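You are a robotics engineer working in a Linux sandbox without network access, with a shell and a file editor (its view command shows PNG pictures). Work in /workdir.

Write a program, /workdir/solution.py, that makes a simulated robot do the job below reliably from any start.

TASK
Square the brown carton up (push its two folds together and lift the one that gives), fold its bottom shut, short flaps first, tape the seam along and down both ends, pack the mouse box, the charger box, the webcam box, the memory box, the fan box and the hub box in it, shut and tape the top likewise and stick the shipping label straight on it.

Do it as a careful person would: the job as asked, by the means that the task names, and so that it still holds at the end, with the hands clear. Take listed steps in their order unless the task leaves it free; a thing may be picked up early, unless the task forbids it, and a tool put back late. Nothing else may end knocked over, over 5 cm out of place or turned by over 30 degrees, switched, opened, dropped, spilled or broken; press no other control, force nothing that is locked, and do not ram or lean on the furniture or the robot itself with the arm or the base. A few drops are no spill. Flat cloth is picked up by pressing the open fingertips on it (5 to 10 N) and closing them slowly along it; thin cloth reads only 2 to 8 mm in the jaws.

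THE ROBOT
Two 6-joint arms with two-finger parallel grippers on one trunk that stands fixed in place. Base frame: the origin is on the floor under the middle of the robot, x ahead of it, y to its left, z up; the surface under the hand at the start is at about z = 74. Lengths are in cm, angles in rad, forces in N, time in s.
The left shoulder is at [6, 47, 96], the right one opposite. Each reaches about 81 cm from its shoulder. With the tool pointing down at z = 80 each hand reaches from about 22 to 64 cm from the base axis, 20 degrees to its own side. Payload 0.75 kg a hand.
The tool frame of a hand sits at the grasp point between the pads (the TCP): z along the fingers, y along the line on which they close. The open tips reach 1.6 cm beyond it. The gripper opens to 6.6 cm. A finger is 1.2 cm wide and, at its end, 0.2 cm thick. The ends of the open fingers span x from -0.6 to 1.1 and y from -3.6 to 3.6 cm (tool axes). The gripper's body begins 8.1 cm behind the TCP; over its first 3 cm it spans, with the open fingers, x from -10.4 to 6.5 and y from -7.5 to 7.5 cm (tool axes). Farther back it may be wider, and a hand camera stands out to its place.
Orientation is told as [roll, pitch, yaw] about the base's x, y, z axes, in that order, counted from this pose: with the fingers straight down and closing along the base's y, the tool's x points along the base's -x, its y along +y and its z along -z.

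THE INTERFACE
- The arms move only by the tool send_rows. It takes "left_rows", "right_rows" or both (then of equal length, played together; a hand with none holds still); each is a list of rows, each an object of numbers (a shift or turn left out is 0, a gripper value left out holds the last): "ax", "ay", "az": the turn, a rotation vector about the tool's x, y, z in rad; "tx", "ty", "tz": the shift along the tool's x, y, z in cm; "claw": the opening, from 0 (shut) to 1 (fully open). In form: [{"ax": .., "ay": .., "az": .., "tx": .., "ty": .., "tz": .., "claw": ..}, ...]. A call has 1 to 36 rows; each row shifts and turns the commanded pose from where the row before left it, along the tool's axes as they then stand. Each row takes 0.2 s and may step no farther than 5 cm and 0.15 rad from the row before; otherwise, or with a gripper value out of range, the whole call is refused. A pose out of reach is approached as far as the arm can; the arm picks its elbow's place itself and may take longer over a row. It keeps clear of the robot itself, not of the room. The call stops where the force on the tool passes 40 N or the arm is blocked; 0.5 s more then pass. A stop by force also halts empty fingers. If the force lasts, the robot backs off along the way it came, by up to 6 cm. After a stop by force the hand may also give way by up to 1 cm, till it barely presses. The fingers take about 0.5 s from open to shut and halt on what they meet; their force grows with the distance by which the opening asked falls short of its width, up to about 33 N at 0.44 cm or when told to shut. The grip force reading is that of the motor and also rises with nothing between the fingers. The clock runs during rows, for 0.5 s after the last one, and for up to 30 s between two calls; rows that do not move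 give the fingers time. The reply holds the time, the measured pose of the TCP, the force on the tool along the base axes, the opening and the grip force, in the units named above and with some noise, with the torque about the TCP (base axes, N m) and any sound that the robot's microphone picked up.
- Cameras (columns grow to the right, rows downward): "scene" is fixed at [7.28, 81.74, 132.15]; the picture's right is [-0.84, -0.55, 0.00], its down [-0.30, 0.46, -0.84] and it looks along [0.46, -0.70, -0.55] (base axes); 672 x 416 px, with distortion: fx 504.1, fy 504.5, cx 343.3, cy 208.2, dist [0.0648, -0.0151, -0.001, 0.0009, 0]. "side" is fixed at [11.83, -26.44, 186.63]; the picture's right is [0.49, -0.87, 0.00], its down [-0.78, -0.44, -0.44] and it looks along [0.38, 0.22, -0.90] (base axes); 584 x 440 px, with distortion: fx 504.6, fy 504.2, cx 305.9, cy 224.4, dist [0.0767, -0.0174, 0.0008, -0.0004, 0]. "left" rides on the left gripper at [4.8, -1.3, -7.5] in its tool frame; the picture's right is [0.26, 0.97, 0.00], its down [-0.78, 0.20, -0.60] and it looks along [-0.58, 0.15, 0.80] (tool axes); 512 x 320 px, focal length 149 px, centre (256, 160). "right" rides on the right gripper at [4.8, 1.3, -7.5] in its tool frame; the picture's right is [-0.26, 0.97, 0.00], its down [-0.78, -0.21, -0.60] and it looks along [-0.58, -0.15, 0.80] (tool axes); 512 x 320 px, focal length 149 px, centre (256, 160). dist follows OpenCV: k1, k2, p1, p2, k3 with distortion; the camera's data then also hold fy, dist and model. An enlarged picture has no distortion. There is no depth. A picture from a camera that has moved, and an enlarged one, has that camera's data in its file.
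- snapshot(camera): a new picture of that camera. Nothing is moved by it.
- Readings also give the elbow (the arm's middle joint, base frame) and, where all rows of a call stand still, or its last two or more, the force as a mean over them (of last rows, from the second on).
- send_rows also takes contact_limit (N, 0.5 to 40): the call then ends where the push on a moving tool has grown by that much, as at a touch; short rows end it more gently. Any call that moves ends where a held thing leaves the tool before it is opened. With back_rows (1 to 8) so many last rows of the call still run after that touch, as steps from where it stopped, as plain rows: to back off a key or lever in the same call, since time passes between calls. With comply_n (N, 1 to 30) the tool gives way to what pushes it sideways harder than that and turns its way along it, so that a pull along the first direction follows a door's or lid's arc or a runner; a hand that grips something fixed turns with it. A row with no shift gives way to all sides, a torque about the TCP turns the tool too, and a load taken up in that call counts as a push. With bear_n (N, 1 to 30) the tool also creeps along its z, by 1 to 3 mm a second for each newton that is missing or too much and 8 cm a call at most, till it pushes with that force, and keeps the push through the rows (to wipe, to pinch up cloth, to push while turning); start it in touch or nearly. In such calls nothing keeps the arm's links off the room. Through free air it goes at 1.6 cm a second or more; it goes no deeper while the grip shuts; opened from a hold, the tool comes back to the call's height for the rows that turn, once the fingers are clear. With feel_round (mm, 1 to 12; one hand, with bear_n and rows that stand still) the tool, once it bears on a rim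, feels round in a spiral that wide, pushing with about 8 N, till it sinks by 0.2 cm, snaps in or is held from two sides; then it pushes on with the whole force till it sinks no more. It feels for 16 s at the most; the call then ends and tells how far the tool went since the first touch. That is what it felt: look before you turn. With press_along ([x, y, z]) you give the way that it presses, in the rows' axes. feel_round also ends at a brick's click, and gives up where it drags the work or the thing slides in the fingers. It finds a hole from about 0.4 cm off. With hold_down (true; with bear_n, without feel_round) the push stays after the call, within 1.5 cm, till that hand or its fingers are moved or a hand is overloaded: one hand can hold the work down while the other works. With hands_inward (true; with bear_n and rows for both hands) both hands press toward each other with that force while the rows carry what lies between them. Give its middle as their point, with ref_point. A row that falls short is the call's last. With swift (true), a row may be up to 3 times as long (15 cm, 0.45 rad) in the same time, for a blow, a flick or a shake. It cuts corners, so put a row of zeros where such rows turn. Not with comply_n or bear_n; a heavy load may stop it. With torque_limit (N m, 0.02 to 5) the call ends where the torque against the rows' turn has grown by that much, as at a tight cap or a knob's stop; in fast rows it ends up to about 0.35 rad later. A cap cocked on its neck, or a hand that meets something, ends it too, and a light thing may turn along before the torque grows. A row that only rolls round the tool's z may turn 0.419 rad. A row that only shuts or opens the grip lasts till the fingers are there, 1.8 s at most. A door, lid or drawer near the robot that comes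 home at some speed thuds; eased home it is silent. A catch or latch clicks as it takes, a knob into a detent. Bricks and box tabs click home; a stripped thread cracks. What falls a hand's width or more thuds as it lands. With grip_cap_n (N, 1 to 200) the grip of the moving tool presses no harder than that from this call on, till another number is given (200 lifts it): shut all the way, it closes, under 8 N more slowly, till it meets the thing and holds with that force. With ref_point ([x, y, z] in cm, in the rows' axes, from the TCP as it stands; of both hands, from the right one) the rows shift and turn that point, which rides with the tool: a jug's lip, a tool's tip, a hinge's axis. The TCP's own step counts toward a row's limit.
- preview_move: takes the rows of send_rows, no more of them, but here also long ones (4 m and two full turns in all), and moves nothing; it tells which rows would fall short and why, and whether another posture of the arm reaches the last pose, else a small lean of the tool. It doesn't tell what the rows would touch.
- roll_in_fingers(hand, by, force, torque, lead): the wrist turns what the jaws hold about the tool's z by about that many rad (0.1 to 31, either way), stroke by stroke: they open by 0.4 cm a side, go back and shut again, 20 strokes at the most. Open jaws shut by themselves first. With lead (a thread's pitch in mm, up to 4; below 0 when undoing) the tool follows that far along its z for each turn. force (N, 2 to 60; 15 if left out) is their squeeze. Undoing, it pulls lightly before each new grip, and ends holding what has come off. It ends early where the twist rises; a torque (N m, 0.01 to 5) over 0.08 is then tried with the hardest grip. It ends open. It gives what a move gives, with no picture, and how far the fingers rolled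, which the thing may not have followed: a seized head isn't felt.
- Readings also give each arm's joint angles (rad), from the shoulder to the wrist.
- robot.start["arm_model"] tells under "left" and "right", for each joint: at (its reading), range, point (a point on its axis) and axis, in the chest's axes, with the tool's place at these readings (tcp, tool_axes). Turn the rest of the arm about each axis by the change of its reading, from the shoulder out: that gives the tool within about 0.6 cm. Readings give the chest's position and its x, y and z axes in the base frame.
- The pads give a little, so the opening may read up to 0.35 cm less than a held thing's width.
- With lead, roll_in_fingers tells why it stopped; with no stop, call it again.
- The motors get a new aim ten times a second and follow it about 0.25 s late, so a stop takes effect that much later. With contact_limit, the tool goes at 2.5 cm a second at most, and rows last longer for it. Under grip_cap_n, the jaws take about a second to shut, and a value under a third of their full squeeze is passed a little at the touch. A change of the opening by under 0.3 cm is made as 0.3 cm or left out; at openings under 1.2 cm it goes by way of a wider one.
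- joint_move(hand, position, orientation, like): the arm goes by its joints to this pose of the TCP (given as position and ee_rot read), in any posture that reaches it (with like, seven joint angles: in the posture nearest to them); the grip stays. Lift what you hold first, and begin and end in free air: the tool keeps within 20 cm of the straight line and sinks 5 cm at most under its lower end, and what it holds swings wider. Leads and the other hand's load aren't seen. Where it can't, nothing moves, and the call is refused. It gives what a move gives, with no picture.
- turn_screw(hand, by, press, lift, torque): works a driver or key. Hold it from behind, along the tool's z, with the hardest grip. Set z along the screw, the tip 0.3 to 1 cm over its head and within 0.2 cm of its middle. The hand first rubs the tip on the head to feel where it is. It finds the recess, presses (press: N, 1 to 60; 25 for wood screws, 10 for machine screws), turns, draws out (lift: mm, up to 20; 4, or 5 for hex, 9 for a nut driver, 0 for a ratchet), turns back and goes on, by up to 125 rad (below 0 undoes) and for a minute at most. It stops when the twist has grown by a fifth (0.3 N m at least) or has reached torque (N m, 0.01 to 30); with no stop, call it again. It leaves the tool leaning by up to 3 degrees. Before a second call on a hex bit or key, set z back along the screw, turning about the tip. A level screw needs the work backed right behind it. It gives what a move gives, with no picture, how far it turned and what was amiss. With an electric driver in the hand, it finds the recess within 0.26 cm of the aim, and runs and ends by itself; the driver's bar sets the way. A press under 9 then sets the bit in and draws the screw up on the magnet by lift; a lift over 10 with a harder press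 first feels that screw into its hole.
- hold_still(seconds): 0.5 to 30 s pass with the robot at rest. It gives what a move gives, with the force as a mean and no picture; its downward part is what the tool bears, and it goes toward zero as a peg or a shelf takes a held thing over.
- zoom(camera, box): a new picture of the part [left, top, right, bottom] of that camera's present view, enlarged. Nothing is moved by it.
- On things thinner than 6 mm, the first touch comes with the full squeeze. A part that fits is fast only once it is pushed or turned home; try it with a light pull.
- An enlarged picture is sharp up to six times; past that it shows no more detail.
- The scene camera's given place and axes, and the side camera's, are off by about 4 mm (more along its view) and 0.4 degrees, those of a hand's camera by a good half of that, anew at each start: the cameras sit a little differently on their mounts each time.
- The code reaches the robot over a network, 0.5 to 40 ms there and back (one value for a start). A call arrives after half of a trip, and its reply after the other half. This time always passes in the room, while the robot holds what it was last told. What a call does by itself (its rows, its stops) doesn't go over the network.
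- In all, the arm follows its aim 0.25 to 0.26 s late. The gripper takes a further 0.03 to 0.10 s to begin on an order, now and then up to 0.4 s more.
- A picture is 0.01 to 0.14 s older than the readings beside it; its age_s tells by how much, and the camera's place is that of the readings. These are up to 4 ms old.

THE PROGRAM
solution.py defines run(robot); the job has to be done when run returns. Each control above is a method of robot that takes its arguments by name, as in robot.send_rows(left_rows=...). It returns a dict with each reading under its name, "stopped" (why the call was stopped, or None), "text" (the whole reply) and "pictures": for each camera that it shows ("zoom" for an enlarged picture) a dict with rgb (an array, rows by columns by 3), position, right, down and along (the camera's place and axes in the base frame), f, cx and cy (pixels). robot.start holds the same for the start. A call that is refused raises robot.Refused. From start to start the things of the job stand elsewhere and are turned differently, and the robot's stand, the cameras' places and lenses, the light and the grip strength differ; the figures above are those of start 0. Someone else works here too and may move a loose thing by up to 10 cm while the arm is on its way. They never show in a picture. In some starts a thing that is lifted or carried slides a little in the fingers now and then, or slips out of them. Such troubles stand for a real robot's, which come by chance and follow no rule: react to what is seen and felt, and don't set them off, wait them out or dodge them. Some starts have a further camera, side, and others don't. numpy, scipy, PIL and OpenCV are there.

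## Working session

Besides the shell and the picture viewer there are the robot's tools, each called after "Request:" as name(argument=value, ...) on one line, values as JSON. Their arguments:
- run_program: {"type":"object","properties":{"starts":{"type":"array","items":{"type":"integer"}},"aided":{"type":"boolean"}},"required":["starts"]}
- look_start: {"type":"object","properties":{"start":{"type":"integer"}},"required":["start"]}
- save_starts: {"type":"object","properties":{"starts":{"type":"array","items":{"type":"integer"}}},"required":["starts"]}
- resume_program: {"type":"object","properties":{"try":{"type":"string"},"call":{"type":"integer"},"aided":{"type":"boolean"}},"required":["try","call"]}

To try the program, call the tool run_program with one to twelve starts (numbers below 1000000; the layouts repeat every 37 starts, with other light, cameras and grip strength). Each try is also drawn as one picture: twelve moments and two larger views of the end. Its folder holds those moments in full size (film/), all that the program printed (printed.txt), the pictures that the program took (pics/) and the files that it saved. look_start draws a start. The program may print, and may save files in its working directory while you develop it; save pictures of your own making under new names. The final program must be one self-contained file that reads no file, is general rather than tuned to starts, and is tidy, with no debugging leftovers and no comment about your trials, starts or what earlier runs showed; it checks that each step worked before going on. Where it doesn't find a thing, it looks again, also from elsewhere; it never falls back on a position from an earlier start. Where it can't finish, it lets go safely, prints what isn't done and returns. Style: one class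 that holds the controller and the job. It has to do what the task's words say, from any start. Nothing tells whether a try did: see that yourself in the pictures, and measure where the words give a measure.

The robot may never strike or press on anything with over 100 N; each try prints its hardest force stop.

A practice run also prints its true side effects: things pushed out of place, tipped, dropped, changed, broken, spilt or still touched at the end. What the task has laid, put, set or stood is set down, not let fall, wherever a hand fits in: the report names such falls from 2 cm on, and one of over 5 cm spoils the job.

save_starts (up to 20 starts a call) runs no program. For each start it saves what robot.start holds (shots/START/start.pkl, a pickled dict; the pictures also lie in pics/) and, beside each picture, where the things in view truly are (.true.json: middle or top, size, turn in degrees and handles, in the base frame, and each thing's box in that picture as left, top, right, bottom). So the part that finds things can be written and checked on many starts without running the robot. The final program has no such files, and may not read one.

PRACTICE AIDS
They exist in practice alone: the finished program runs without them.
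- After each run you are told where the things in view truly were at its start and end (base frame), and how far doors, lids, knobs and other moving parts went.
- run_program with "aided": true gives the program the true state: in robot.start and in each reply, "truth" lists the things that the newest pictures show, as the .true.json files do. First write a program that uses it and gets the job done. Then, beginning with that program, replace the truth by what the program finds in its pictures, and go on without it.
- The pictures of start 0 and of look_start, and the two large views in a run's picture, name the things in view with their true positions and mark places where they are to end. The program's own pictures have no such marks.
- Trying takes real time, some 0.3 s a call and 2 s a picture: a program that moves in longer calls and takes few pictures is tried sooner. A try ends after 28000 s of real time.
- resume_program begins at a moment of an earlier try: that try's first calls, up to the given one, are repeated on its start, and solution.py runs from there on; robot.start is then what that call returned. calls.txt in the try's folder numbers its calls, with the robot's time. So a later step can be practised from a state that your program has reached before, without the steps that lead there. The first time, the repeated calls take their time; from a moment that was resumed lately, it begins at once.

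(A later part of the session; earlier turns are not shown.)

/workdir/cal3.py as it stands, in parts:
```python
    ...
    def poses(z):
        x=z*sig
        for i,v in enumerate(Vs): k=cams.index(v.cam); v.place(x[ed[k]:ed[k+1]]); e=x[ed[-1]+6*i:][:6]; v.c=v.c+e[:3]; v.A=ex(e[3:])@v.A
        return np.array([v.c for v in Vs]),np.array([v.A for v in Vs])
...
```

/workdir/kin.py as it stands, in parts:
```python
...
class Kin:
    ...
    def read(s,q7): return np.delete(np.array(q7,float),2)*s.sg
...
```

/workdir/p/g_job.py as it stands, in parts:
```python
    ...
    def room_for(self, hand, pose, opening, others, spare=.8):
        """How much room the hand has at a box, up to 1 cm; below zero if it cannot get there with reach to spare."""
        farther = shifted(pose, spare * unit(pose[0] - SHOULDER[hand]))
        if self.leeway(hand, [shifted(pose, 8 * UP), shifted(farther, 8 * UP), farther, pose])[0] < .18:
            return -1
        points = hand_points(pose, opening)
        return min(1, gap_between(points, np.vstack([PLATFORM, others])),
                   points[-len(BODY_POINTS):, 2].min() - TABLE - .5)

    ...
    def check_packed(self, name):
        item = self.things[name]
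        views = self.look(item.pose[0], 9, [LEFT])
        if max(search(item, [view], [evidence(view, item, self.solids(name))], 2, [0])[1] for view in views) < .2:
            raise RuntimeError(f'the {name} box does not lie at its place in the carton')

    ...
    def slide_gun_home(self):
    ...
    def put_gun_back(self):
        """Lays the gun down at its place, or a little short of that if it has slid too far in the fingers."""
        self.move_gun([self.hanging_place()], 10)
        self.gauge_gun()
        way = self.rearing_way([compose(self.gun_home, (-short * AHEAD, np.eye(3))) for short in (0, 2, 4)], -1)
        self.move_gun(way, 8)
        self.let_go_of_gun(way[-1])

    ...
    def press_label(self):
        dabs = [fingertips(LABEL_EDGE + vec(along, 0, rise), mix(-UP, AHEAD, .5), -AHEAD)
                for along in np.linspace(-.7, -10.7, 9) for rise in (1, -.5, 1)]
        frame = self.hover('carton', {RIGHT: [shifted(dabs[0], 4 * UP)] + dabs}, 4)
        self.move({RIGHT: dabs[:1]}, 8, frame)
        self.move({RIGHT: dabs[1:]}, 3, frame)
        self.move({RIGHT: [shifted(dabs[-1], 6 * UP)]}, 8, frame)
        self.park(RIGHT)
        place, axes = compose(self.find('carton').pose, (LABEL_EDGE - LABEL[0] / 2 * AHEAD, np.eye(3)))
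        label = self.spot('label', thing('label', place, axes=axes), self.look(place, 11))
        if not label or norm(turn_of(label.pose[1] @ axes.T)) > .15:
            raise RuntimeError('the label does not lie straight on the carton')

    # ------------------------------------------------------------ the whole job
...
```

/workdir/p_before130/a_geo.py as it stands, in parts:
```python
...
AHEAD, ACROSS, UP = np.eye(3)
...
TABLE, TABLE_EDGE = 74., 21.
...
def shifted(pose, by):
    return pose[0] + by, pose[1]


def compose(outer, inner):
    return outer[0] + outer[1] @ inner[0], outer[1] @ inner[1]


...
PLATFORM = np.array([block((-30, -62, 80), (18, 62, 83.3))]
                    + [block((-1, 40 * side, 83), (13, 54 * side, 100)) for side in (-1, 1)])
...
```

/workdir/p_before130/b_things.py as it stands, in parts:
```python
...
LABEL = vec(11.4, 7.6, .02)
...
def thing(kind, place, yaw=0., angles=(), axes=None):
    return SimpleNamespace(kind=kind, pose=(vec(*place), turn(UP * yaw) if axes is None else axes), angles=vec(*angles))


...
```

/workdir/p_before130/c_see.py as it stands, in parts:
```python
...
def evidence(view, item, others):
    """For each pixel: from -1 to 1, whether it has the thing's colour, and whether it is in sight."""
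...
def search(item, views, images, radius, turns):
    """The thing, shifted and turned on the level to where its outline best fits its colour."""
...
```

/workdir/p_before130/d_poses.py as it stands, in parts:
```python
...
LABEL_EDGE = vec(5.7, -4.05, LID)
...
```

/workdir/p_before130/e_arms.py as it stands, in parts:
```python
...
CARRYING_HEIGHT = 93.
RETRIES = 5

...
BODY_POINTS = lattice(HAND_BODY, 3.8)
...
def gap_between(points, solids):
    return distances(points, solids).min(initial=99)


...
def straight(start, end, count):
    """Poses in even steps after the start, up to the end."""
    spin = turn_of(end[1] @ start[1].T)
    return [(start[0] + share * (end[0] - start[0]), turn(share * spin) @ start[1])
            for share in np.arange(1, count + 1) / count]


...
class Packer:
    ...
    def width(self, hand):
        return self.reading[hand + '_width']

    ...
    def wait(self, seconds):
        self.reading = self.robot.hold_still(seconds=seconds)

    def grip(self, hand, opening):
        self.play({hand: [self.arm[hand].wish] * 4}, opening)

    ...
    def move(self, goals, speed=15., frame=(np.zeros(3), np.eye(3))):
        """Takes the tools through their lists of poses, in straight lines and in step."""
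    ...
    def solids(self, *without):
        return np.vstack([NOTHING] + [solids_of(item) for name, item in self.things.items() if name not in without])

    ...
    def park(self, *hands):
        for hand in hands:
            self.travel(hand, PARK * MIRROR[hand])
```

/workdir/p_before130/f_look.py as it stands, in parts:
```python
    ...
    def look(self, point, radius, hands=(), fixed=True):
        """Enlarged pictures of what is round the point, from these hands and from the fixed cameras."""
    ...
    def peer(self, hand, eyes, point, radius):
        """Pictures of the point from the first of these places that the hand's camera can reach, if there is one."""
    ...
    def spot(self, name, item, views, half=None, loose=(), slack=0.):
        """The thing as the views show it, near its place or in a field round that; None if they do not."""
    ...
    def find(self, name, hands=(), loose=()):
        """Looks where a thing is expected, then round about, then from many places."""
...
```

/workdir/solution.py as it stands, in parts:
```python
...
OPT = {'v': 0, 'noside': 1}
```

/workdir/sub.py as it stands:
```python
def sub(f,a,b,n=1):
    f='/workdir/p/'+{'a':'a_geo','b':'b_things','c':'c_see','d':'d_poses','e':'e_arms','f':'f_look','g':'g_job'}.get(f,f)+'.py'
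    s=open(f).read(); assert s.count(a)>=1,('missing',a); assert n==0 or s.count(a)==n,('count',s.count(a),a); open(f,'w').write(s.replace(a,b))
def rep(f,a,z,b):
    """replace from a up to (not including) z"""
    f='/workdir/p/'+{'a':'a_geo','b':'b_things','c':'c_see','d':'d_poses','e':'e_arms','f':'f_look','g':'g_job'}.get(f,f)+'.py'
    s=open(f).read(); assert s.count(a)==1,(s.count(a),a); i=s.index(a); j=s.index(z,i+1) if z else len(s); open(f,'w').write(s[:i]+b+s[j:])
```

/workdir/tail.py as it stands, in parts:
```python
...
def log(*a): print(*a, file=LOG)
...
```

```bash
cd /workdir && grep -n -A70 "^STEP 5" runs/132_start435/log.txt | cut -c1-230 | head -90
```

```text
45:STEP 5 shut and tape the bottom  call 268 t 487 real 571
46-   273 spot carton tube [37.53 -6.08 87.1 ] yaw -0.3 [ 1. 86. 95.  0.  0.] q0.79 c0.69 moved 0.4 | err [0.68 0.27 0.  ] 0.7 bab=0 bat=-0 baw=90 frb=-0 leb=86 lew=90 rib=85 riw=90 | hover:1286 close_long_flaps:1800 tape_seam:206
47-   278 spot carton tube [37.61 -6.54 87.1 ] yaw -0.3 [ 1. 90. 90. 90. 90.] q0.77 c0.46 moved 0.5 | err [ 0.46 -0.08  0.  ] 0.7 bab=90 bat=-0 baw=89 frb=90 frt=2 leb=90 lew=91 rib=90 riw=91 | close_long_flaps:1805 tape_seam:2066
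48-   284 spot carton tube [38.14 -7.46 87.1 ] yaw 0.2 [-2. 90. 90. 90. 90.] q0.77 c0.48 moved 1.1 | err [ 1.5 -0.1  0. ] 1.2 bab=89 baw=89 frb=90 frt=7 leb=90 lew=91 rib=90 riw=91 | check_seam:1816 close_long_flaps:1812 tape_seam
49-   288 spot gun gun [ 42.63 -26.83  76.9 ] yaw 2.2 q0.95 c0.17 moved 0.3 | err [0.83 0.37 0.  ] 1.2 tilt 0 | hover:1286 close_in:1294 grip_gun:1933
50-   291 spot gun gun [ 42.7  -26.85  76.9 ] yaw 2.2 q0.98 c0.21 moved 0.1 | err [0.9  0.35 0.  ] 1.2 tilt 0 | close_in:1297 grip_gun:1933 take_gun:1962
51-   297 gauge gun slid [-0.08  0.13 -0.25] [1.  0.8 0.4] w 2.18 | err [0.6  0.65 0.08] -6.8 tilt 92 | gauge_gun:1978 tape_seam:2069
52-   298 spot carton tube [38.2  -7.73 87.1 ] yaw 0.1 [-2. 90. 90. 90. 90.] q0.95 c0.47 moved 0.3 | err [ 1.54 -0.37  0.  ] 1.1 bab=89 baw=89 frb=90 leb=90 lew=91 rib=90 | tape_seam:2070
53-    302 heard: rip
54-   307 gauge gun slid [-1.42  0.05 -0.25] [-1.9  4.7 -2.2] w 2.69 | err [0.38 0.78 1.95] 26.0 tilt 92 | gauge_gun:1978 tape_end:2026 tape_seam:2071
55-    309 heard: rip
56-   312 gauge gun slid [-0.07 -0.08  0.16] [-1.  -1.3 -1.7] w 2.81 | err [0.53 0.63 2.05] 12.7 tilt 92 | gauge_gun:1978 tape_end:2026 tape_seam:2071
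57-    313 heard: rip
58-    314 heard: rip
59-   317 gauge gun slid [-0.06 -0.11  0.08] [ 0.1 -0.8 -2.3] w 2.91 | err [0.46 0.55 2.32] 7.3 tilt 92 | gauge_gun:1978 tape_end:2026 tape_seam:2071
60-    318 heard: rip
61-    319 heard: rip
62-   322 gauge gun slid [ 0.53 -0.09  0.05] [-0.3 -1.2  1.1] w 2.18 | err [0.52 0.46 2.32] -6.0 tilt 92 | gauge_gun:1978 tape_end:2034 tape_seam:2071
63-    324 heard: rip
64-    326 heard: rip
65-   327 spot carton tube [38.15 -7.72 87.1 ] yaw 0.2 [-2. 90. 90. 90. 90.] q0.98 c0.47 moved 0.0 | err [ 1.62 -0.26  0.  ] 1.2 bab=89 baw=89 frb=90 leb=90 lew=91 rib=90 | tape_seam:2077
66-    328 heard: rip
67-    329 heard: rip, rip, rip
68-    335 heard: rip
69-    336 heard: rip
70-   341 gauge gun slid [0.58 0.07 0.12] [ 0.6 -0.2  0.2] w 2.87 | err [0.65 0.08 0.04] 0.7 tilt 91 | gauge_gun:1978 tape_end:2026 tape_seam:2084
71-    342 heard: rip, rip
72-    343 heard: rip, rip
73-   346 gauge gun slid [-0.19 -0.08  0.1 ] [ 0.8  0.2 -1.1] w 2.81 | err [0.57 0.04 0.06] 1.7 tilt 92 | gauge_gun:1978 tape_end:2034 tape_seam:2084
74-    347 heard: snap
75-   352 gauge gun slid [-0.15 -0.03  0.1 ] [0.1 3.1 0.2] w 2.18 | err [0.44 0.07 1.  ] 5.1 tilt 91 | gauge_gun:1978 put_gun_back:1983 tape_seam:2088
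76-  STOPPED 353 stopped in row 23 (right hand): the held thing left the tool; the commanded pose is now the measured one
77-ERROR 5 353 RuntimeError('the arm stopped short (stopped in row 23 (right hand): the held thing left the tool; the commanded pose is now the measured one)') ['tape_seam:2088', 'put_gun_back:1985', 'move_gun:1966', 'move:1075', 
78-RECOVER 353
79-   360 MISS gun gun [ 68.48 -42.2   76.9 ] yaw -71.4 q0.75 c0.04 moved 32.9 | err [ 38.48 -19.4   -1.2 ] -52.4 tilt 90 | <genexpr>:1245 spot_fallen:1246 find_fallen:1276
80-   360 MISS gun gun [ 30.42 -18.46  77.8 ] yaw 41.1 q0.49 c0.06 moved 12.2 | err [ 0.42  4.34 -0.3 ] 60.1 tilt 90 | <genexpr>:1245 spot_fallen:1246 find_fallen:1276
81-   360 MISS gun gun [ 47.93 -57.42  80.1 ] yaw 100.9 q0.69 c0.08 moved 31.9 | err [ 17.93 -34.62   2.  ] 119.9 tilt 90 | <genexpr>:1245 spot_fallen:1246 find_fallen:1276
82-   360 spot gun gun [ 50.37 -49.01  81.4 ] yaw 68.9 q0.98 c0.05 moved 24.9 | err [ 20.37 -26.21   3.3 ] 87.9 tilt 90 | <genexpr>:1245 spot_fallen:1246 find_fallen:1276
83-   363 spot carton tube [37.93 -6.13 87.1 ] yaw -1.6 [-2. 90. 90. 90. 90.] q0.82 c0.56 moved 1.6 | err [ 1.13 -0.48  0.  ] -0.6 bab=90 bat=1 baw=89 frb=90 leb=90 lew=91 rib=90 riw=91 | recover:2237 recover:2372 <genexpr>:2256
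84:STEP 5 shut and tape the bottom  call 363 t 636 real 743
85-   368 spot carton tube [37.7  -5.44 87.1 ] yaw -1.8 [-2. 90. 90. 90. 90.] q0.67 c0.58 moved 0.7 | err [0.88 0.21 0.  ] -0.8 bab=90 baw=89 frb=90 leb=90 lew=91 rib=90 riw=91 | hover:1286 close_long_flaps:1800 tape_seam:2066
86-   373 spot carton tube [37.92 -5.25 87.1 ] yaw -0.6 [-2. 90. 90. 90. 90.] q0.74 c0.50 moved 0.3 | err [1.17 0.3  0.  ] 0.4 bab=90 baw=89 frb=90 frt=0 leb=90 lew=91 rib=90 riw=91 | close_long_flaps:1805 tape_seam:2066
87-   380 MISS gun gun [ 39.23 -26.91  76.9 ] yaw -13.5 q0.56 c-0.04 moved 0.4 | err [ 9.03 -4.01 -1.4 ] 5.5 tilt 90 | hover:1286 close_in:1294 grip_gun:1933
88-   382 MISS gun gun [ 46.06 -24.94  76.9 ] yaw 147.0 q0.50 c0.10 moved 6.8 | err [15.86 -2.04 -1.4 ] 166.0 tilt 90 | hover:1286 close_in:1294 grip_gun:1933
89-   419 MISS gun gun [ 24.93 -11.04  76.9 ] yaw 98.8 q0.33 c0.07 moved 21.3 | err [-6.57 12.96 -1.6 ] 139.8 tilt 90 | <genexpr>:1259 hover:1286 close_in:1294
90-ERROR 5 419 RuntimeError('the gun is not to be seen') ['tape_seam:2067', 'take_gun:1962', 'grip_gun:1933', 'close_in:1294', 'hover:1286', 'find:1262']
91-RECOVER 419
92-   427 spot carton tube [39.45 -3.64 87.1 ] yaw -4.1 [-2. 90. 90. 90. 90.] q0.83 c0.59 moved 2.2 | err [ 1.01 -0.49  0.  ] -0.1  | recover:2237 recover:2372 <genexpr>:2256
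93:STEP 5 shut and tape the bottom  call 427 t 754 real 824
94-   432 spot carton tube [39.24 -2.99 87.1 ] yaw -4.0 [-2. 90. 90. 90. 90.] q0.73 c0.59 moved 0.7 | err [0.8  0.16 0.  ] -0.0 bab=90 baw=89 frb=90 leb=90 lew=91 rib=90 riw=91 | hover:1286 close_long_flaps:1800 tape_seam:2066
95-   437 spot carton tube [39.46 -2.94 87.1 ] yaw -3.7 [-2. 90. 90. 90. 90.] q0.79 c0.35 moved 0.2 | err [0.97 0.21 0.  ] 0.3 bab=90 bat=2 baw=89 frb=90 frt=-1 leb=90 lew=91 rib=90 riw=91 | close_long_flaps:1805 tape_seam:2066
96-   444 MISS gun gun [ 40.26 -28.64  76.9 ] yaw 1.4 q0.41 c0.05 moved 2.1 | err [ 8.86 -4.24 -1.8 ] 43.4 tilt 87 | hover:1286 close_in:1294 grip_gun:1933
97-   446 MISS gun gun [30.24 -9.38 76.9 ] yaw 75.6 q0.77 c0.15 moved 19.6 | err [-1.16 15.02 -1.8 ] 117.6 tilt 87 | hover:1286 close_in:1294 grip_gun:1933
98-   483 MISS gun gun [15.58 20.32 76.9 ] yaw 52.1 q0.44 c0.23 moved 52.7 | err [-15.22  47.72  -1.5 ] 87.1 tilt 90 | <genexpr>:1259 hover:1286 close_in:1294
99-ERROR 5 483 RuntimeError('the gun is not to be seen') ['tape_seam:2067', 'take_gun:1962', 'grip_gun:1933', 'close_in:1294', 'hover:1286', 'find:1262']
100-RECOVER 483
101-   491 spot carton tube [41.18 -0.47 87.1 ] yaw -6.6 [-2. 90. 90. 90. 90.] q0.84 c0.55 moved 3.0 | err [ 1.18 -0.3   0.  ] 0.4  | recover:2237 recover:2372 <genexpr>:2256
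102:STEP 5 shut and tape the bottom  call 491 t 872 real 902
103-   496 spot carton tube [40.85 -0.   87.1 ] yaw -7.3 [-2. 90. 90. 90. 90.] q0.71 c0.64 moved 0.6 | err [0.76 0.18 0.  ] -0.3 bab=90 bat=1 baw=89 frb=90 leb=90 lew=91 rib=90 riw=91 | hover:1286 close_long_flaps:1800 tape_seam:2
104-   501 spot carton tube [41.13  0.05 87.1 ] yaw -6.7 [-2. 90. 90. 90. 90.] q0.77 c0.47 moved 0.3 | err [1.12 0.22 0.  ] 0.3 bab=90 bat=1 baw=89 frb=90 frt=-1 leb=90 lew=91 rib=90 riw=91 | close_long_flaps:1805 tape_seam:2066
105-   508 MISS gun gun [ 38.97 -26.61  76.9 ] yaw -23.2 q0.37 c0.10 moved 0.5 | err [ 7.97  0.99 -1.7 ] 12.8 tilt 89 | hover:1286 close_in:1294 grip_gun:1933
106-   510 MISS gun gun [ 23.75 -27.86  76.9 ] yaw 52.4 q0.37 c0.13 moved 15.8 | err [-7.25 -0.26 -1.7 ] 87.4 tilt 89 | hover:1286 close_in:1294 grip_gun:1933
107-   547 MISS gun gun [ 32.3  -32.72  76.9 ] yaw -68.7 q0.45 c0.30 moved 9.4 | err [ 1.3  -4.82 -1.6 ] -27.7 tilt 90 | <genexpr>:1259 hover:1286 close_in:1294
108-ERROR 5 547 RuntimeError('the gun is not to be seen') ['tape_seam:2067', 'take_gun:1962', 'grip_gun:1933', 'close_in:1294', 'hover:1286', 'find:1262']
109-RECOVER 547
110-   555 spot carton tube [42.84  3.41 87.1 ] yaw -9.7 [-2. 90. 90. 90. 90.] q0.82 c0.55 moved 3.8 | err [ 1.2  -0.27  0.  ] 0.3  | recover:2237 recover:2372 <genexpr>:2256
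111:STEP 5 shut and tape the bottom  call 555 t 990 real 985
112-   560 spot carton tube [42.5   3.79 87.1 ] yaw -10.8 [-2. 90. 90. 90. 90.] q0.72 c0.64 moved 0.5 | err [0.7  0.13 0.  ] -0.8 bab=90 bat=2 baw=89 frb=90 leb=90 lew=91 rib=90 riw=91 | hover:1286 close_long_flaps:1800 tape_seam:
113-   565 spot carton tube [42.85  3.47 87.1 ] yaw -10.0 [-2. 90. 90. 90. 90.] q0.78 c0.49 moved 0.5 | err [ 1.16 -0.21  0.  ] 0.0 bab=90 bat=2 baw=89 frb=90 frt=-1 leb=90 lew=91 rib=90 riw=91 | close_long_flaps:1805 tape_seam:20
114-   572 MISS gun gun [ 39.28 -26.47  76.9 ] yaw -14.7 q0.30 c0.05 moved 0.3 | err [ 8.18  1.83 -1.7 ] 26.3 tilt 90 | hover:1286 close_in:1294 grip_gun:1933
115-   574 MISS gun gun [ 60.87 -50.44  76.9 ] yaw 162.3 q0.87 c0.06 moved 32.0 | err [ 29.77 -22.14  -1.7 ] -156.7 tilt 90 | hover:1286 close_in:1294 grip_gun:1933
116-   611 MISS gun gun [ 32.41 -32.19  76.9 ] yaw -65.9 q0.46 c0.28 moved 9.0 | err [ 1.11 -3.29 -1.6 ] -23.9 tilt 90 | <genexpr>:1259 hover:1286 close_in:1294
117-ERROR 5 611 RuntimeError('the gun is not to be seen') ['tape_seam:2067', 'take_gun:1962', 'grip_gun:1933', 'close_in:1294', 'hover:1286', 'find:1262']
118-RECOVER 611
119-   619 spot carton tube [43.86  6.46 87.1 ] yaw -13.6 [-2. 90. 90. 90. 90.] q0.81 c0.58 moved 3.2 | err [ 1.08 -0.23  0.  ] 0.4  | recover:2237 recover:2372 <genexpr>:2256
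120:STEP 5 shut and tape the bottom  call 619 t 1108 real 1080
121-   624 spot carton tube [43.59  6.91 87.1 ] yaw -14.0 [-2. 90. 90. 90. 90.] q0.73 c0.59 moved 0.5 | err [0.74 0.22 0.  ] 0.0 bab=90 bat=2 baw=89 frb=90 leb=90 lew=91 rib=90 | hover:1286 close_long_flaps:1800 tape_seam:2066
122-   632 spot carton tube [43.95  6.54 87.1 ] yaw -13.6 [-2. 90. 90. 90. 90.] q0.74 c0.47 moved 0.5 | err [ 1.16 -0.16  0.  ] 0.4 bab=90 bat=2 baw=89 frb=90 frt=-1 leb=90 lew=91 rib=90 | close_long_flaps:1805 tape_seam:2066
123-   639 MISS gun gun [ 37.76 -28.37  76.9 ] yaw -34.2 q0.40 c0.03 moved 2.4 | err [ 6.36  0.63 -1.7 ] 8.8 tilt 90 | hover:1286 close_in:1294 grip_gun:1933
124-   641 MISS gun gun [ 51.34 -55.27  76.9 ] yaw 109.8 q0.50 c0.00 moved 31.0 | err [ 19.94 -26.27  -1.7 ] 152.8 tilt 90 | hover:1286 close_in:1294 grip_gun:1933
125-  STOPPED 652 stopped in row 14 (left hand): the force on the tool passed its limit at 48 N (the readings are from after the stop); the commanded pose is now the measured one
126-ERROR 5 652 RuntimeError('the arm stopped short (stopped in row 14 (left hand): the force on the tool passed its limit at 48 N (the readings are from after the stop); the commanded pose is now the measured one)') ['tape_seam:2
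127-RECOVER 652
128-   662 MISS carton tube [39.41  7.36 87.1 ] yaw 1.0 [-2. 90. 90. 90. 90.] q0.33 c0.20 moved 4.6 | err [ 1.43 -9.91  1.7 ] -30.0 bab=90 bat=1 baw=89 frb=90 leb=90 let=0 lew=91 | recover:2237 recover:2372 <module>:74
129-   663 spot carton tube [25.83 34.16 87.1 ] yaw 28.7 [-2. 90. 90. 90. 90.] q0.61 c0.53 moved 33.0 | err [-7.47  1.78  1.7 ] -2.3 bab=90 bat=1 baw=89 frb=90 leb=90 let=0 lew=91 | recover:2237 recover:2372 <module>:74
130-END call 663 t 1170 real 1139
```

```bash
cd /workdir && ls runs | wc -l; grep -H "^ERROR.*left the tool" runs/{09[0-9],1[0-3][0-9]}_start*/log.txt | sed -e 's/RuntimeError(.the arm stopped short (stopped in//' -e 's/: the held thing left the tool; the commanded pose is now the measured one).)//' | cut -c1-170 | grep -i "gun\|tape" ; echo; ls -d runs/{09[0-9],1[0-3][0-9]}_start*/log.txt | wc -l; grep -l "left the tool" runs/{09[0-9],1[0-3][0-9]}_start*/printed.txt | wc -l
```

```text
329
runs/096_start116/log.txt:ERROR 5 303  row 22 (right hand) ['tape_seam:1938', 'put_gun_back:1837', 'move_gun:1819', 'move:1027', 'heed:930']
runs/096_start116/log.txt:ERROR 5 327  row 6 (right hand) ['tape_seam:1918', 'take_gun:1816', 'move_gun:1819', 'move:1027', 'heed:930']
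runs/099_start252/log.txt:ERROR 16 706  row 21 (right hand) ['tape_seam:1938', 'take_gun:1836', 'move_gun:1839', 'move:1027', 'heed:930']
runs/113_start310/log.txt:ERROR 5 276  row 5 (right hand) ['tape_seam:2042', 'take_gun:1939', 'move_gun:1942', 'move:1062', 'heed:958']
runs/113_start310/log.txt:ERROR 16 748  row 15 (right hand) ['tape_seam:2042', 'take_gun:1939', 'move_gun:1942', 'move:1062', 'heed:958']
runs/116_start313/log.txt:ERROR 16 753  row 5 (right hand) ['tape_seam:2045', 'take_gun:1942', 'move_gun:1945', 'move:1062', 'heed:958']
runs/118_start324/log.txt:ERROR 16 787  row 6 (right hand) ['tape_seam:2048', 'take_gun:1945', 'move_gun:1948', 'move:1062', 'heed:958']
runs/122_start347/log.txt:ERROR 16 715  row 6 (right hand) ['tape_seam:2048', 'take_gun:1945', 'move_gun:1948', 'move:1062', 'heed:958']
runs/132_start435/log.txt:ERROR 5 353  row 23 (right hand) ['tape_seam:2088', 'put_gun_back:1985', 'move_gun:1966', 'move:1075', 'heed:965']

168
29
```

```bash
cd /workdir && sed -n 54,262p p/c_see.py; cat x/rec0.py x/rec.py; cat build
```

```text
WOOD = vec(.5, .41, .325)
ANY_HUE = -99, 299
COLOURS = {'hub': [(ANY_HUE, (-1, .5), (-1, .21)), (ANY_HUE, (-1, .17), (0, .45))],
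           'white': [(ANY_HUE, (-1, .19), (.42, 9))],
           'fan': [((-30, 14), (.3, 2), (.2, 9))], 'memory': [((80, 175), (.16, 2), (.1, 9))],
           'webcam': [((40, 70), (.5, 2), (.3, 9))], 'mouse': [((190, 255), (.2, 2), (.15, 9))],
           'card': [((32, 62), (.22, .62), (.2, 9)), ((32, 100), (.12, .62), (.6, 9))],
           'gun': [((-30, 14), (.35, 2), (.2, 9)), ((10, 44), (.56, 2), (.2, 9))]}
COLOUR_OF = {'charger': 'white', 'feeder': 'white', 'label': 'white', 'lying': 'card', 'tube': 'card', 'crate': 'card'}


def table_colours(view, solids):
    """The colours of the wooden table where the view shows it."""
    points = grid(vec(50, -4, TABLE), 17, 52, 1.5).reshape(-1, 3)
    return sample(view.rgb, project(view, points)[None])[0][in_sight(view, points, solids)]


def wood_in(view, solids, usual):
    """The colour of the wood in this view; the usual one if it shows little of the table."""
    return np.median(np.vstack([table_colours(view, solids)] + [usual] * 20), 0)


def balanced(view):
    """The picture's hue, saturation and brightness."""
    smooth = cv2.GaussianBlur(view.rgb.astype('f4'), (0, 0), 1.2)
    hsv = cv2.cvtColor(smooth * (WOOD / view.wood).astype('f4'), cv2.COLOR_RGB2HSV)
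    return wrap(hsv[..., 0] - 90, 360) + 90, hsv[..., 1], hsv[..., 2]


def likeness(channels, colour):
    return np.max([np.prod([between(c, *r, soft) for c, r, soft in zip(channels, ranges, (4, .1, .1))], 0)
                   for ranges in COLOURS[colour]], 0).astype('f4')


def evidence(view, item, others):
    """For each pixel: from -1 to 1, whether it has the thing's colour, and whether it is in sight."""
    channels, sight = balanced(view), ~shadow(view, view.hidden)
    eye, points = view.pose[0], lattice(solids_of(item), 4)
    like = likeness(channels, COLOUR_OF.get(item.kind, item.kind)) * sight
    if item.kind in BOXES:
        sticker = np.ones((int(2.6 * view.focal / norm(item.pose[0] - eye)) + 1,) * 2, 'u1')
        enclosed = cv2.morphologyEx(like, cv2.MORPH_CLOSE, sticker)
        like = np.maximum(like, np.minimum(likeness(channels, 'white'), enclosed))
    in_line, in_front = (crossings(eye, points, others, reach).any(1) for reach in (9, 1 - 1 / norm(points - eye)))
    covered = shadow(view, others[in_front | ~in_line])
    return np.dstack([np.where(covered, -.5, 2 * like - 1) * sight, sight]).astype('f4')


def grid(middle, half_x, half_y, step):
    x, y = (np.arange(-(half // step), half // step + 1) * step for half in (half_x, half_y))
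    return middle + np.dstack(np.meshgrid(x, y)) @ np.eye(3)[:2]


def spots(item, views, images, half_x, half_y):
    """The places round the thing's own where there is a patch of its colour and size."""
    painted = placed(shape(item.kind, item.angles)[2], item.pose)
    ends = corners(painted).reshape(-1, 3)
    middle, size = ends.mean(0), np.sqrt(np.ptp(ends[:, :2], axis=0).prod()) / 2.5
    points = grid(middle, half_x + size, half_y + size, 1.)
    samples = [sample(image, project(view, points)) for view, image in zip(views, images)]
    colour, sight = np.sum(samples, 0).transpose(2, 0, 1)
    colour = (colour - .3) / (sight + .3)
    patch = cv2.morphologyEx(colour, cv2.MORPH_TOPHAT, np.ones((int(2.2 * size) * 2 + 1,) * 2, 'u1'))
    patch = cv2.GaussianBlur(patch, (0, 0), size * .7) * (points[..., 0] > TABLE_EDGE)
    peaks = np.flatnonzero((patch == cv2.dilate(patch, np.ones((7, 7), 'u1'))) & (patch > .2 * patch.max()))
    return item.pose[0] - middle + points.reshape(-1, 3)[peaks[np.argsort(-patch.flat[peaks])[:16]]]


def search(item, views, images, radius, turns):
    """The thing, shifted and turned on the level to where its outline best fits its colour."""
    _, edges, painted = shape(item.kind, item.angles)
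    edges = edges[::max(1, len(edges) // 120)]
    shifts = grid(0 * UP, radius, radius, max(.5, radius / 8)).reshape(-1, 3)
    score, seen = np.zeros((2, len(turns), len(shifts)))
    for view, image in zip(views, images):
        for i, angle in enumerate(turns):
            pose = item.pose[0], turn(UP * angle) @ item.pose[1]
            ends = edges @ pose[1].T + pose[0]
            aside = max(.55, radius / 8) * unit(np.cross(ends[:, 1] - ends[:, 0], ends[:, 0] - view.pose[0]))
            points = np.vstack([ends.mean(1) + aside, ends.mean(1) - aside])
            inside = crossed(view.pose[0], points, placed(painted, pose), 9)
            rim = np.tile(inside[:len(ends)] != inside[len(ends):], 2)
            if rim.any():
                values = sample(image, project(view, points[rim] + shifts[:, None]))
                score[i] += values[..., 0] @ (2. * inside[rim] - 1) / rim.sum()
                seen[i] += values[..., 1].mean(1)
    score /= seen + .3
    i, j = np.unravel_index(score.argmax(), score.shape)
    return thing(item.kind, item.pose[0] + shifts[j], 0, item.angles, turn(UP * turns[i]) @ item.pose[1]), score[i, j]


def world_edges(item):
    return shape(item.kind, item.angles)[1] @ item.pose[1].T + item.pose[0]


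def edge_marks(view, ends, solids, reach):
    """Across each edge that is in sight: where, in cm from it, the picture has edges, and how clear they are."""
    eye = view.pose[0]
    probes = np.linspace(ends[:, 0], ends[:, 1], 7, axis=1)[:, 1:-1]
    pixels = project(view, probes)
    scale = view.focal / np.maximum((ends.mean(1) - eye) @ view.pose[1][:, 2], 1)
    along = (pixels[:, -1] - pixels[:, 0])
    index = np.flatnonzero(within(view, pixels).all(1) & (norm(along) > np.maximum(2.5, .3 * scale)))
    points = probes[index, ::2].reshape(-1, 3)
    covered = crossed(eye, points, grown(solids, -np.minimum(.04, solids[:, 1] / 2)), 1 - .1 / norm(points - eye))
    index = index[~(covered | crossed(eye, points, view.hidden)).reshape(-1, 3).any(1)]
    if not len(index):
        return None
    normal, scale = unit(along[index]) @ [[0, 1], [-1, 0]], scale[index]
    step = np.maximum(reach / 14, .6 / scale)
    offsets = np.arange(-16, 17) * step[:, None]
    grid = pixels[index, :, None] + (normal * scale[:, None])[:, None, None] * offsets[:, None, :, None]
    profile = sample(view.shades, grid.clip(0, view.size - 1)).mean(1)
    contrast = norm(profile[:, 2:] - profile[:, :-2])
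    before, peak, after = contrast[:, :-2], contrast[:, 1:-1], contrast[:, 2:]
    fine = .5 * (after - before) / np.maximum(2 * peak - before - after, 1e-6)
    clear = ((peak > before) & (peak >= after)) * peak ** 2 / (peak ** 2 + .07 ** 2)
    return SimpleNamespace(view=view, index=index, pixels=project(view, ends[index].mean(1)),
                           normal=normal / scale[:, None],
                           offsets=offsets[:, 2:-2] + fine.clip(-.5, .5) * step[:, None], clear=clear,
                           noise=np.hypot(.07, .5 / scale))


def edge_shifts(marks, ends):
    return np.concatenate([((project(m.view, ends[m.index].mean(1)) - m.pixels) * m.normal).sum(1) for m in marks])


def fit(item, views, others, freedom, reaches=(1., .5)):
    """The thing, moved within its freedom till its edges lie on those of the pictures.

    Its quality is the share of the edges in sight that were found.
    """
    free = np.flatnonzero(freedom)
    basis = np.diag(freedom)[free]
    moved, best = np.zeros(len(free)), item
    for reach in reaches:
        ends, solids = world_edges(best), np.vstack([solids_of(best), others])
        marks = [m for m in (edge_marks(view, ends, solids, reach) for view in views) if m]
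        if not marks:
            return SimpleNamespace(**{**vars(item), 'quality': 0., 'marks': []})
        slopes = np.column_stack([edge_shifts(marks, world_edges(nudged(item, moved @ basis + 1e-3 * b))) / 1e-3
                                  for b in basis])
        offsets, clear, noise = (np.concatenate([getattr(m, key) for m in marks])
                                 for key in ('offsets', 'clear', 'noise'))
        step = np.zeros(len(free))
        for width in np.r_[np.geomspace(reach / 2.5, .04, 8), .04, .04]:
            spread = np.hypot(width, noise)
            chance = clear * np.exp(-.5 * ((offsets - (slopes @ step)[:, None]) / spread[:, None]) ** 2)
            total = chance.sum(1)
            target, weight = (chance * offsets).sum(1) / (total + 1e-9), total / (total + .15) / spread ** 2
            normal = slopes.T @ (slopes * weight[:, None]) + np.eye(len(free))
            step = np.linalg.solve(normal, slopes.T @ (weight * target) - moved)
        moved += step
        best = nudged(item, moved @ basis)
    best.quality = np.sum(np.minimum(total / .6, 1) / noise) / max(np.sum(1 / noise), 70)
    best.marks = marks, target, weight
    return best


ON_TABLE = vec(2, 2, 0, 0, 0, .3)
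ALL_ROUND = np.radians(np.arange(-180, 180, 12))
HALF_ROUND = np.radians(np.arange(-90, 90, 12))


def polished(match, views, others, freedom):
    """The best of the fits that begin a little off this one."""
    sizes = np.r_[[.8] * 3, [.09] * 3, [.2] * len(match.angles)]
    hops = [hop * times for hop in np.diag(sizes)[freedom > .05 * sizes]
            for times in ((1, -1, 2, -2) if hop[6:].any() else (1, -1))]
    for _ in range(3):
        if match.quality > .94:
            break
        other = max((fit(nudged(match, hop), views, others, freedom) for hop in hops), key=lambda other: other.quality)
        if other.quality < match.quality + .02:
            break
        match = other
    return match


def best_match(item, views, others, freedom, half=None):
    """The thing as the pictures show it, near its own place or, with a half size, in a field round that."""
    images = [evidence(view, item, others) for view in views]
    radius, little = 2.5 if item.kind in BOXES else 4, np.radians(np.arange(-16, 17, 4))

    def rated(match):
        match.colour = search(match, views, images, 0, [0])[1]
        match.rating = match.quality + match.colour / 2
        return match.rating + .06 * (half is None and norm(match.pose[0] - item.pose[0]) < .7)

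    def guesses():
        if half is None:
            yield from (item, search(item, views, images, radius, little)[0])
        for place in () if half is None else spots(item, views, images, *half):
            near = [i for i, view in enumerate(views) if within(view, project(view, place))] or [0]
            some = [views[i] for i in near], [images[i] for i in near]
            guess = thing(item.kind, place, 0, item.angles, item.pose[1])
            guess = search(guess, *some, 2 * radius, ALL_ROUND if item.kind == 'gun' else HALF_ROUND)[0]
            yield search(guess, *some, radius, little)[0]

    matches = []
    for count, guess in enumerate(guesses(), 1):
        matches = sorted(matches + [fit(guess, views, others, freedom)], key=rated)[-1:]
        if count >= 3 and matches[0].rating > 1.1:
            break
    return max(matches + [polished(match, views, others, freedom) for match in matches], key=rated, default=None)


# ---------------------------------------------------------------- calibration

s.recover()
s.carton_home=(at_height(s.packing_place,79.2) if OPT['from']<15 and OPT['from']>5 else at_height(s.tape_place,s.things['carton'].pose[0][2])),np.eye(3)
s.recover()
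#!/usr/bin/env python3
"""./build [final] [run=069_start4 from=3] [to=5] [keep=1] [stop=N] [pre=code]"""
import sys,glob,pickle,re
src=''.join(open(f).read().rstrip('\n')+'\n\n\n' for f in sorted(glob.glob('/workdir/p/[a-z]_*.py')))
src=re.sub(r'\n\n\n(    # -----)',r'\n\n\1',src).rstrip('\n')+'\n'
O={}
for a in sys.argv[1:]:
    k,_,v=a.partition('='); O[k]=int(v) if v.isdigit() else v
if 'final' not in O:
    if 'run' in O:
        O['state']='/workdir/runs/%s/s%d.pkl'%(O['run'],O['from']); print('resume',O['run'],'call',pickle.load(open(O['state'],'rb'))[1])
    if 'tries' in O: src=re.sub(r'RETRIES = \d+','RETRIES = %d'%O['tries'],src)
    src+=open('/workdir/tail.py').read()+'OPT = %r\n'%O
compile(src,'solution.py','exec'); open('/workdir/solution.py','w').write(src)
```

```bash
cd /workdir && cp -r p p_before133 && PYTHONPATH=. python3 - <<'E'
from sub import *
sub('g', """        if max(search(item, [view], [evidence(view, item, self.solids(name))], 2, [0])[1] for view in views) < .2:
            raise""", """        colour = max(search(item, [view], [evidence(view, item, self.solids(name))], 2, [0])[1] for view in views)
        if colour < .2 and not self.spot(name, item, views):
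            raise""")
sub('g', """        return min(1, gap_between(points, np.vstack([PLATFORM, others])),
                   points[-len(BODY_POINTS):, 2].min() - TABLE - .5)""",
"""        way_up = np.vstack([points + rise * UP for rise in (0, 3, 6)])
        return min(1, gap_between(way_up, np.vstack([PLATFORM, others])),
                   points[-len(BODY_POINTS):, 2].min() - TABLE - .5)""")
sub('g', """        self.move({RIGHT: [shifted(dabs[-1], 6 * UP)]}, 8, frame)
        self.park(RIGHT)
        place, axes = compose(self.find('carton').pose, (LABEL_EDGE - LABEL[0] / 2 * AHEAD, np.eye(3)))
        label = self.spot('label', thing('label', place, axes=axes), self.look(place, 11))
""", """        self.move({RIGHT: [shifted(dabs[-1], 6 * UP)]}, 8, frame)
        place, axes = compose(self.find('carton').pose, (LABEL_EDGE - LABEL[0] / 2 * AHEAD, np.eye(3)))
        eyes = [place + (along, across, rise) for rise in (18, 22) for across in (-7, -3) for along in (0, -5)]
        views = self.peer(RIGHT, eyes, place, 11)
        self.park(RIGHT)
        label = self.spot('label', thing('label', place, axes=axes), views + self.look(place, 11))
""")
E
cat > x/drop.py <<'E'
import sys, os, re, numpy as np
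seed = int(abs(s.reading['left_position'][0] * 1000 + s.reading['right_position'][1] * 37000))
dice = np.random.default_rng(seed)
count = [0]
real = s.move_gun
def move_gun(poses, speed, *a):
    if sys._getframe(1).f_code.co_name != 'take_gun' or count[0] >= OPT.get('drops', 4):
        return real(poses, speed, *a)
    count[0] += 1
    u = dice.uniform(2.2, 6.3); k = int(u)
    part = poses[:k] + [straight(poses[k - 1], poses[k], 100)[min(99, int(100 * (u - k)))]]
    real(part, speed)
    s.grip(RIGHT, s.width(RIGHT) + .5); s.wait(.6); s.grip(RIGHT, 0)
    s.robot.snapshot(camera='side' if 'side' in s.cameras else 'scene')
    t = s.robot.T['red tape gun']
    log('DROP u %.1f' % u, 'home', s.gun_home[0], 'w %.2f' % s.width(RIGHT), {k: t.get(k) for k in ('centre', 'yaw', 'tilt')})
    raise RuntimeError('dropped')
s.move_gun = move_gun
if OPT.get('notape', 1):
    def roll(*a): s.put_gun_back(); s.slide_gun_home(); log('GUN OK'); raise SystemExit
    s.roll = roll
E
sed -i 's/^RETRIES = 5/RETRIES = 5/' p/e_arms.py; ./build v=0 to=6 pre=drop keep=1 tries=4 && python3 - <<'E'
import json,glob
print(open(glob.glob('/workdir/shots/43/*true.json')[0] if glob.glob('/workdir/shots/43/*true.json') else glob.glob('/workdir/shots/43/pics/*true.json')[0]).read()[:1500])
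E
```

```text
{"time_s": 0.0, "things": [{"name": "brown carton", "centre": [43.0, 13.0, 74.2], "size": [22.0, 10.1, 0.4], "yaw": -90.0, "tilt": 0, "foot_top_z": [74.0, 74.3]}, {"name": "mouse box", "centre": [49.8, 50.6, 75.9], "size": [5.6, 9.6, 3.8], "yaw": -77.0, "tilt": 0, "foot_top_z": [74.0, 77.8], "box": [194, 119, 233, 162]}, {"name": "brown carton inside", "top": [38.5, 13.0, 82.3], "size": [20.8, 14.8], "yaw": -90.0}, {"name": "charger box", "centre": [32.5, 31.7, 75.7], "size": [4.8, 9.0, 3.4], "yaw": 103.0, "tilt": 0, "foot_top_z": [74.0, 77.4], "box": [187, 208, 227, 251]}, {"name": "webcam box", "centre": [48.8, 29.0, 76.3], "size": [5.0, 7.0, 4.6], "yaw": 131.0, "tilt": 0, "foot_top_z": [74.0, 78.6], "box": [251, 178, 275, 211]}, {"name": "memory box", "centre": [64.0, 42.2, 75.0], "size": [4.2, 8.0, 2.0], "yaw": 107.0, "tilt": 0, "foot_top_z": [74.0, 76.0], "box": [258, 114, 287, 146]}, {"name": "fan box", "centre": [36.4, 49.2, 75.2], "size": [5.4, 5.6, 2.4], "yaw": 29.0, "tilt": 0, "foot_top_z": [74.0, 76.4], "box": [161, 162, 191, 189]}, {"name": "hub box", "centre": [64.3, 8.3, 75.2], "size": [3.6, 7.4, 2.4], "yaw": -172.0, "tilt": 0, "foot_top_z": [74.0, 76.4], "box": [346, 197, 379, 227]}, {"name": "shipping label", "centre": [53.5, -37.5, 81.5], "size": [7.6, 11.4, 0.0], "yaw": -90.0, "tilt": 0, "foot_top_z": [81.4, 81.6], "box": [458, 346, 524, 415]}, {"name": "brown carton back bottom flap", "centre": [33.9, -3.0, 75.1], "handles": [[30.6, -6.6, 75.1]], "moves": "
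```

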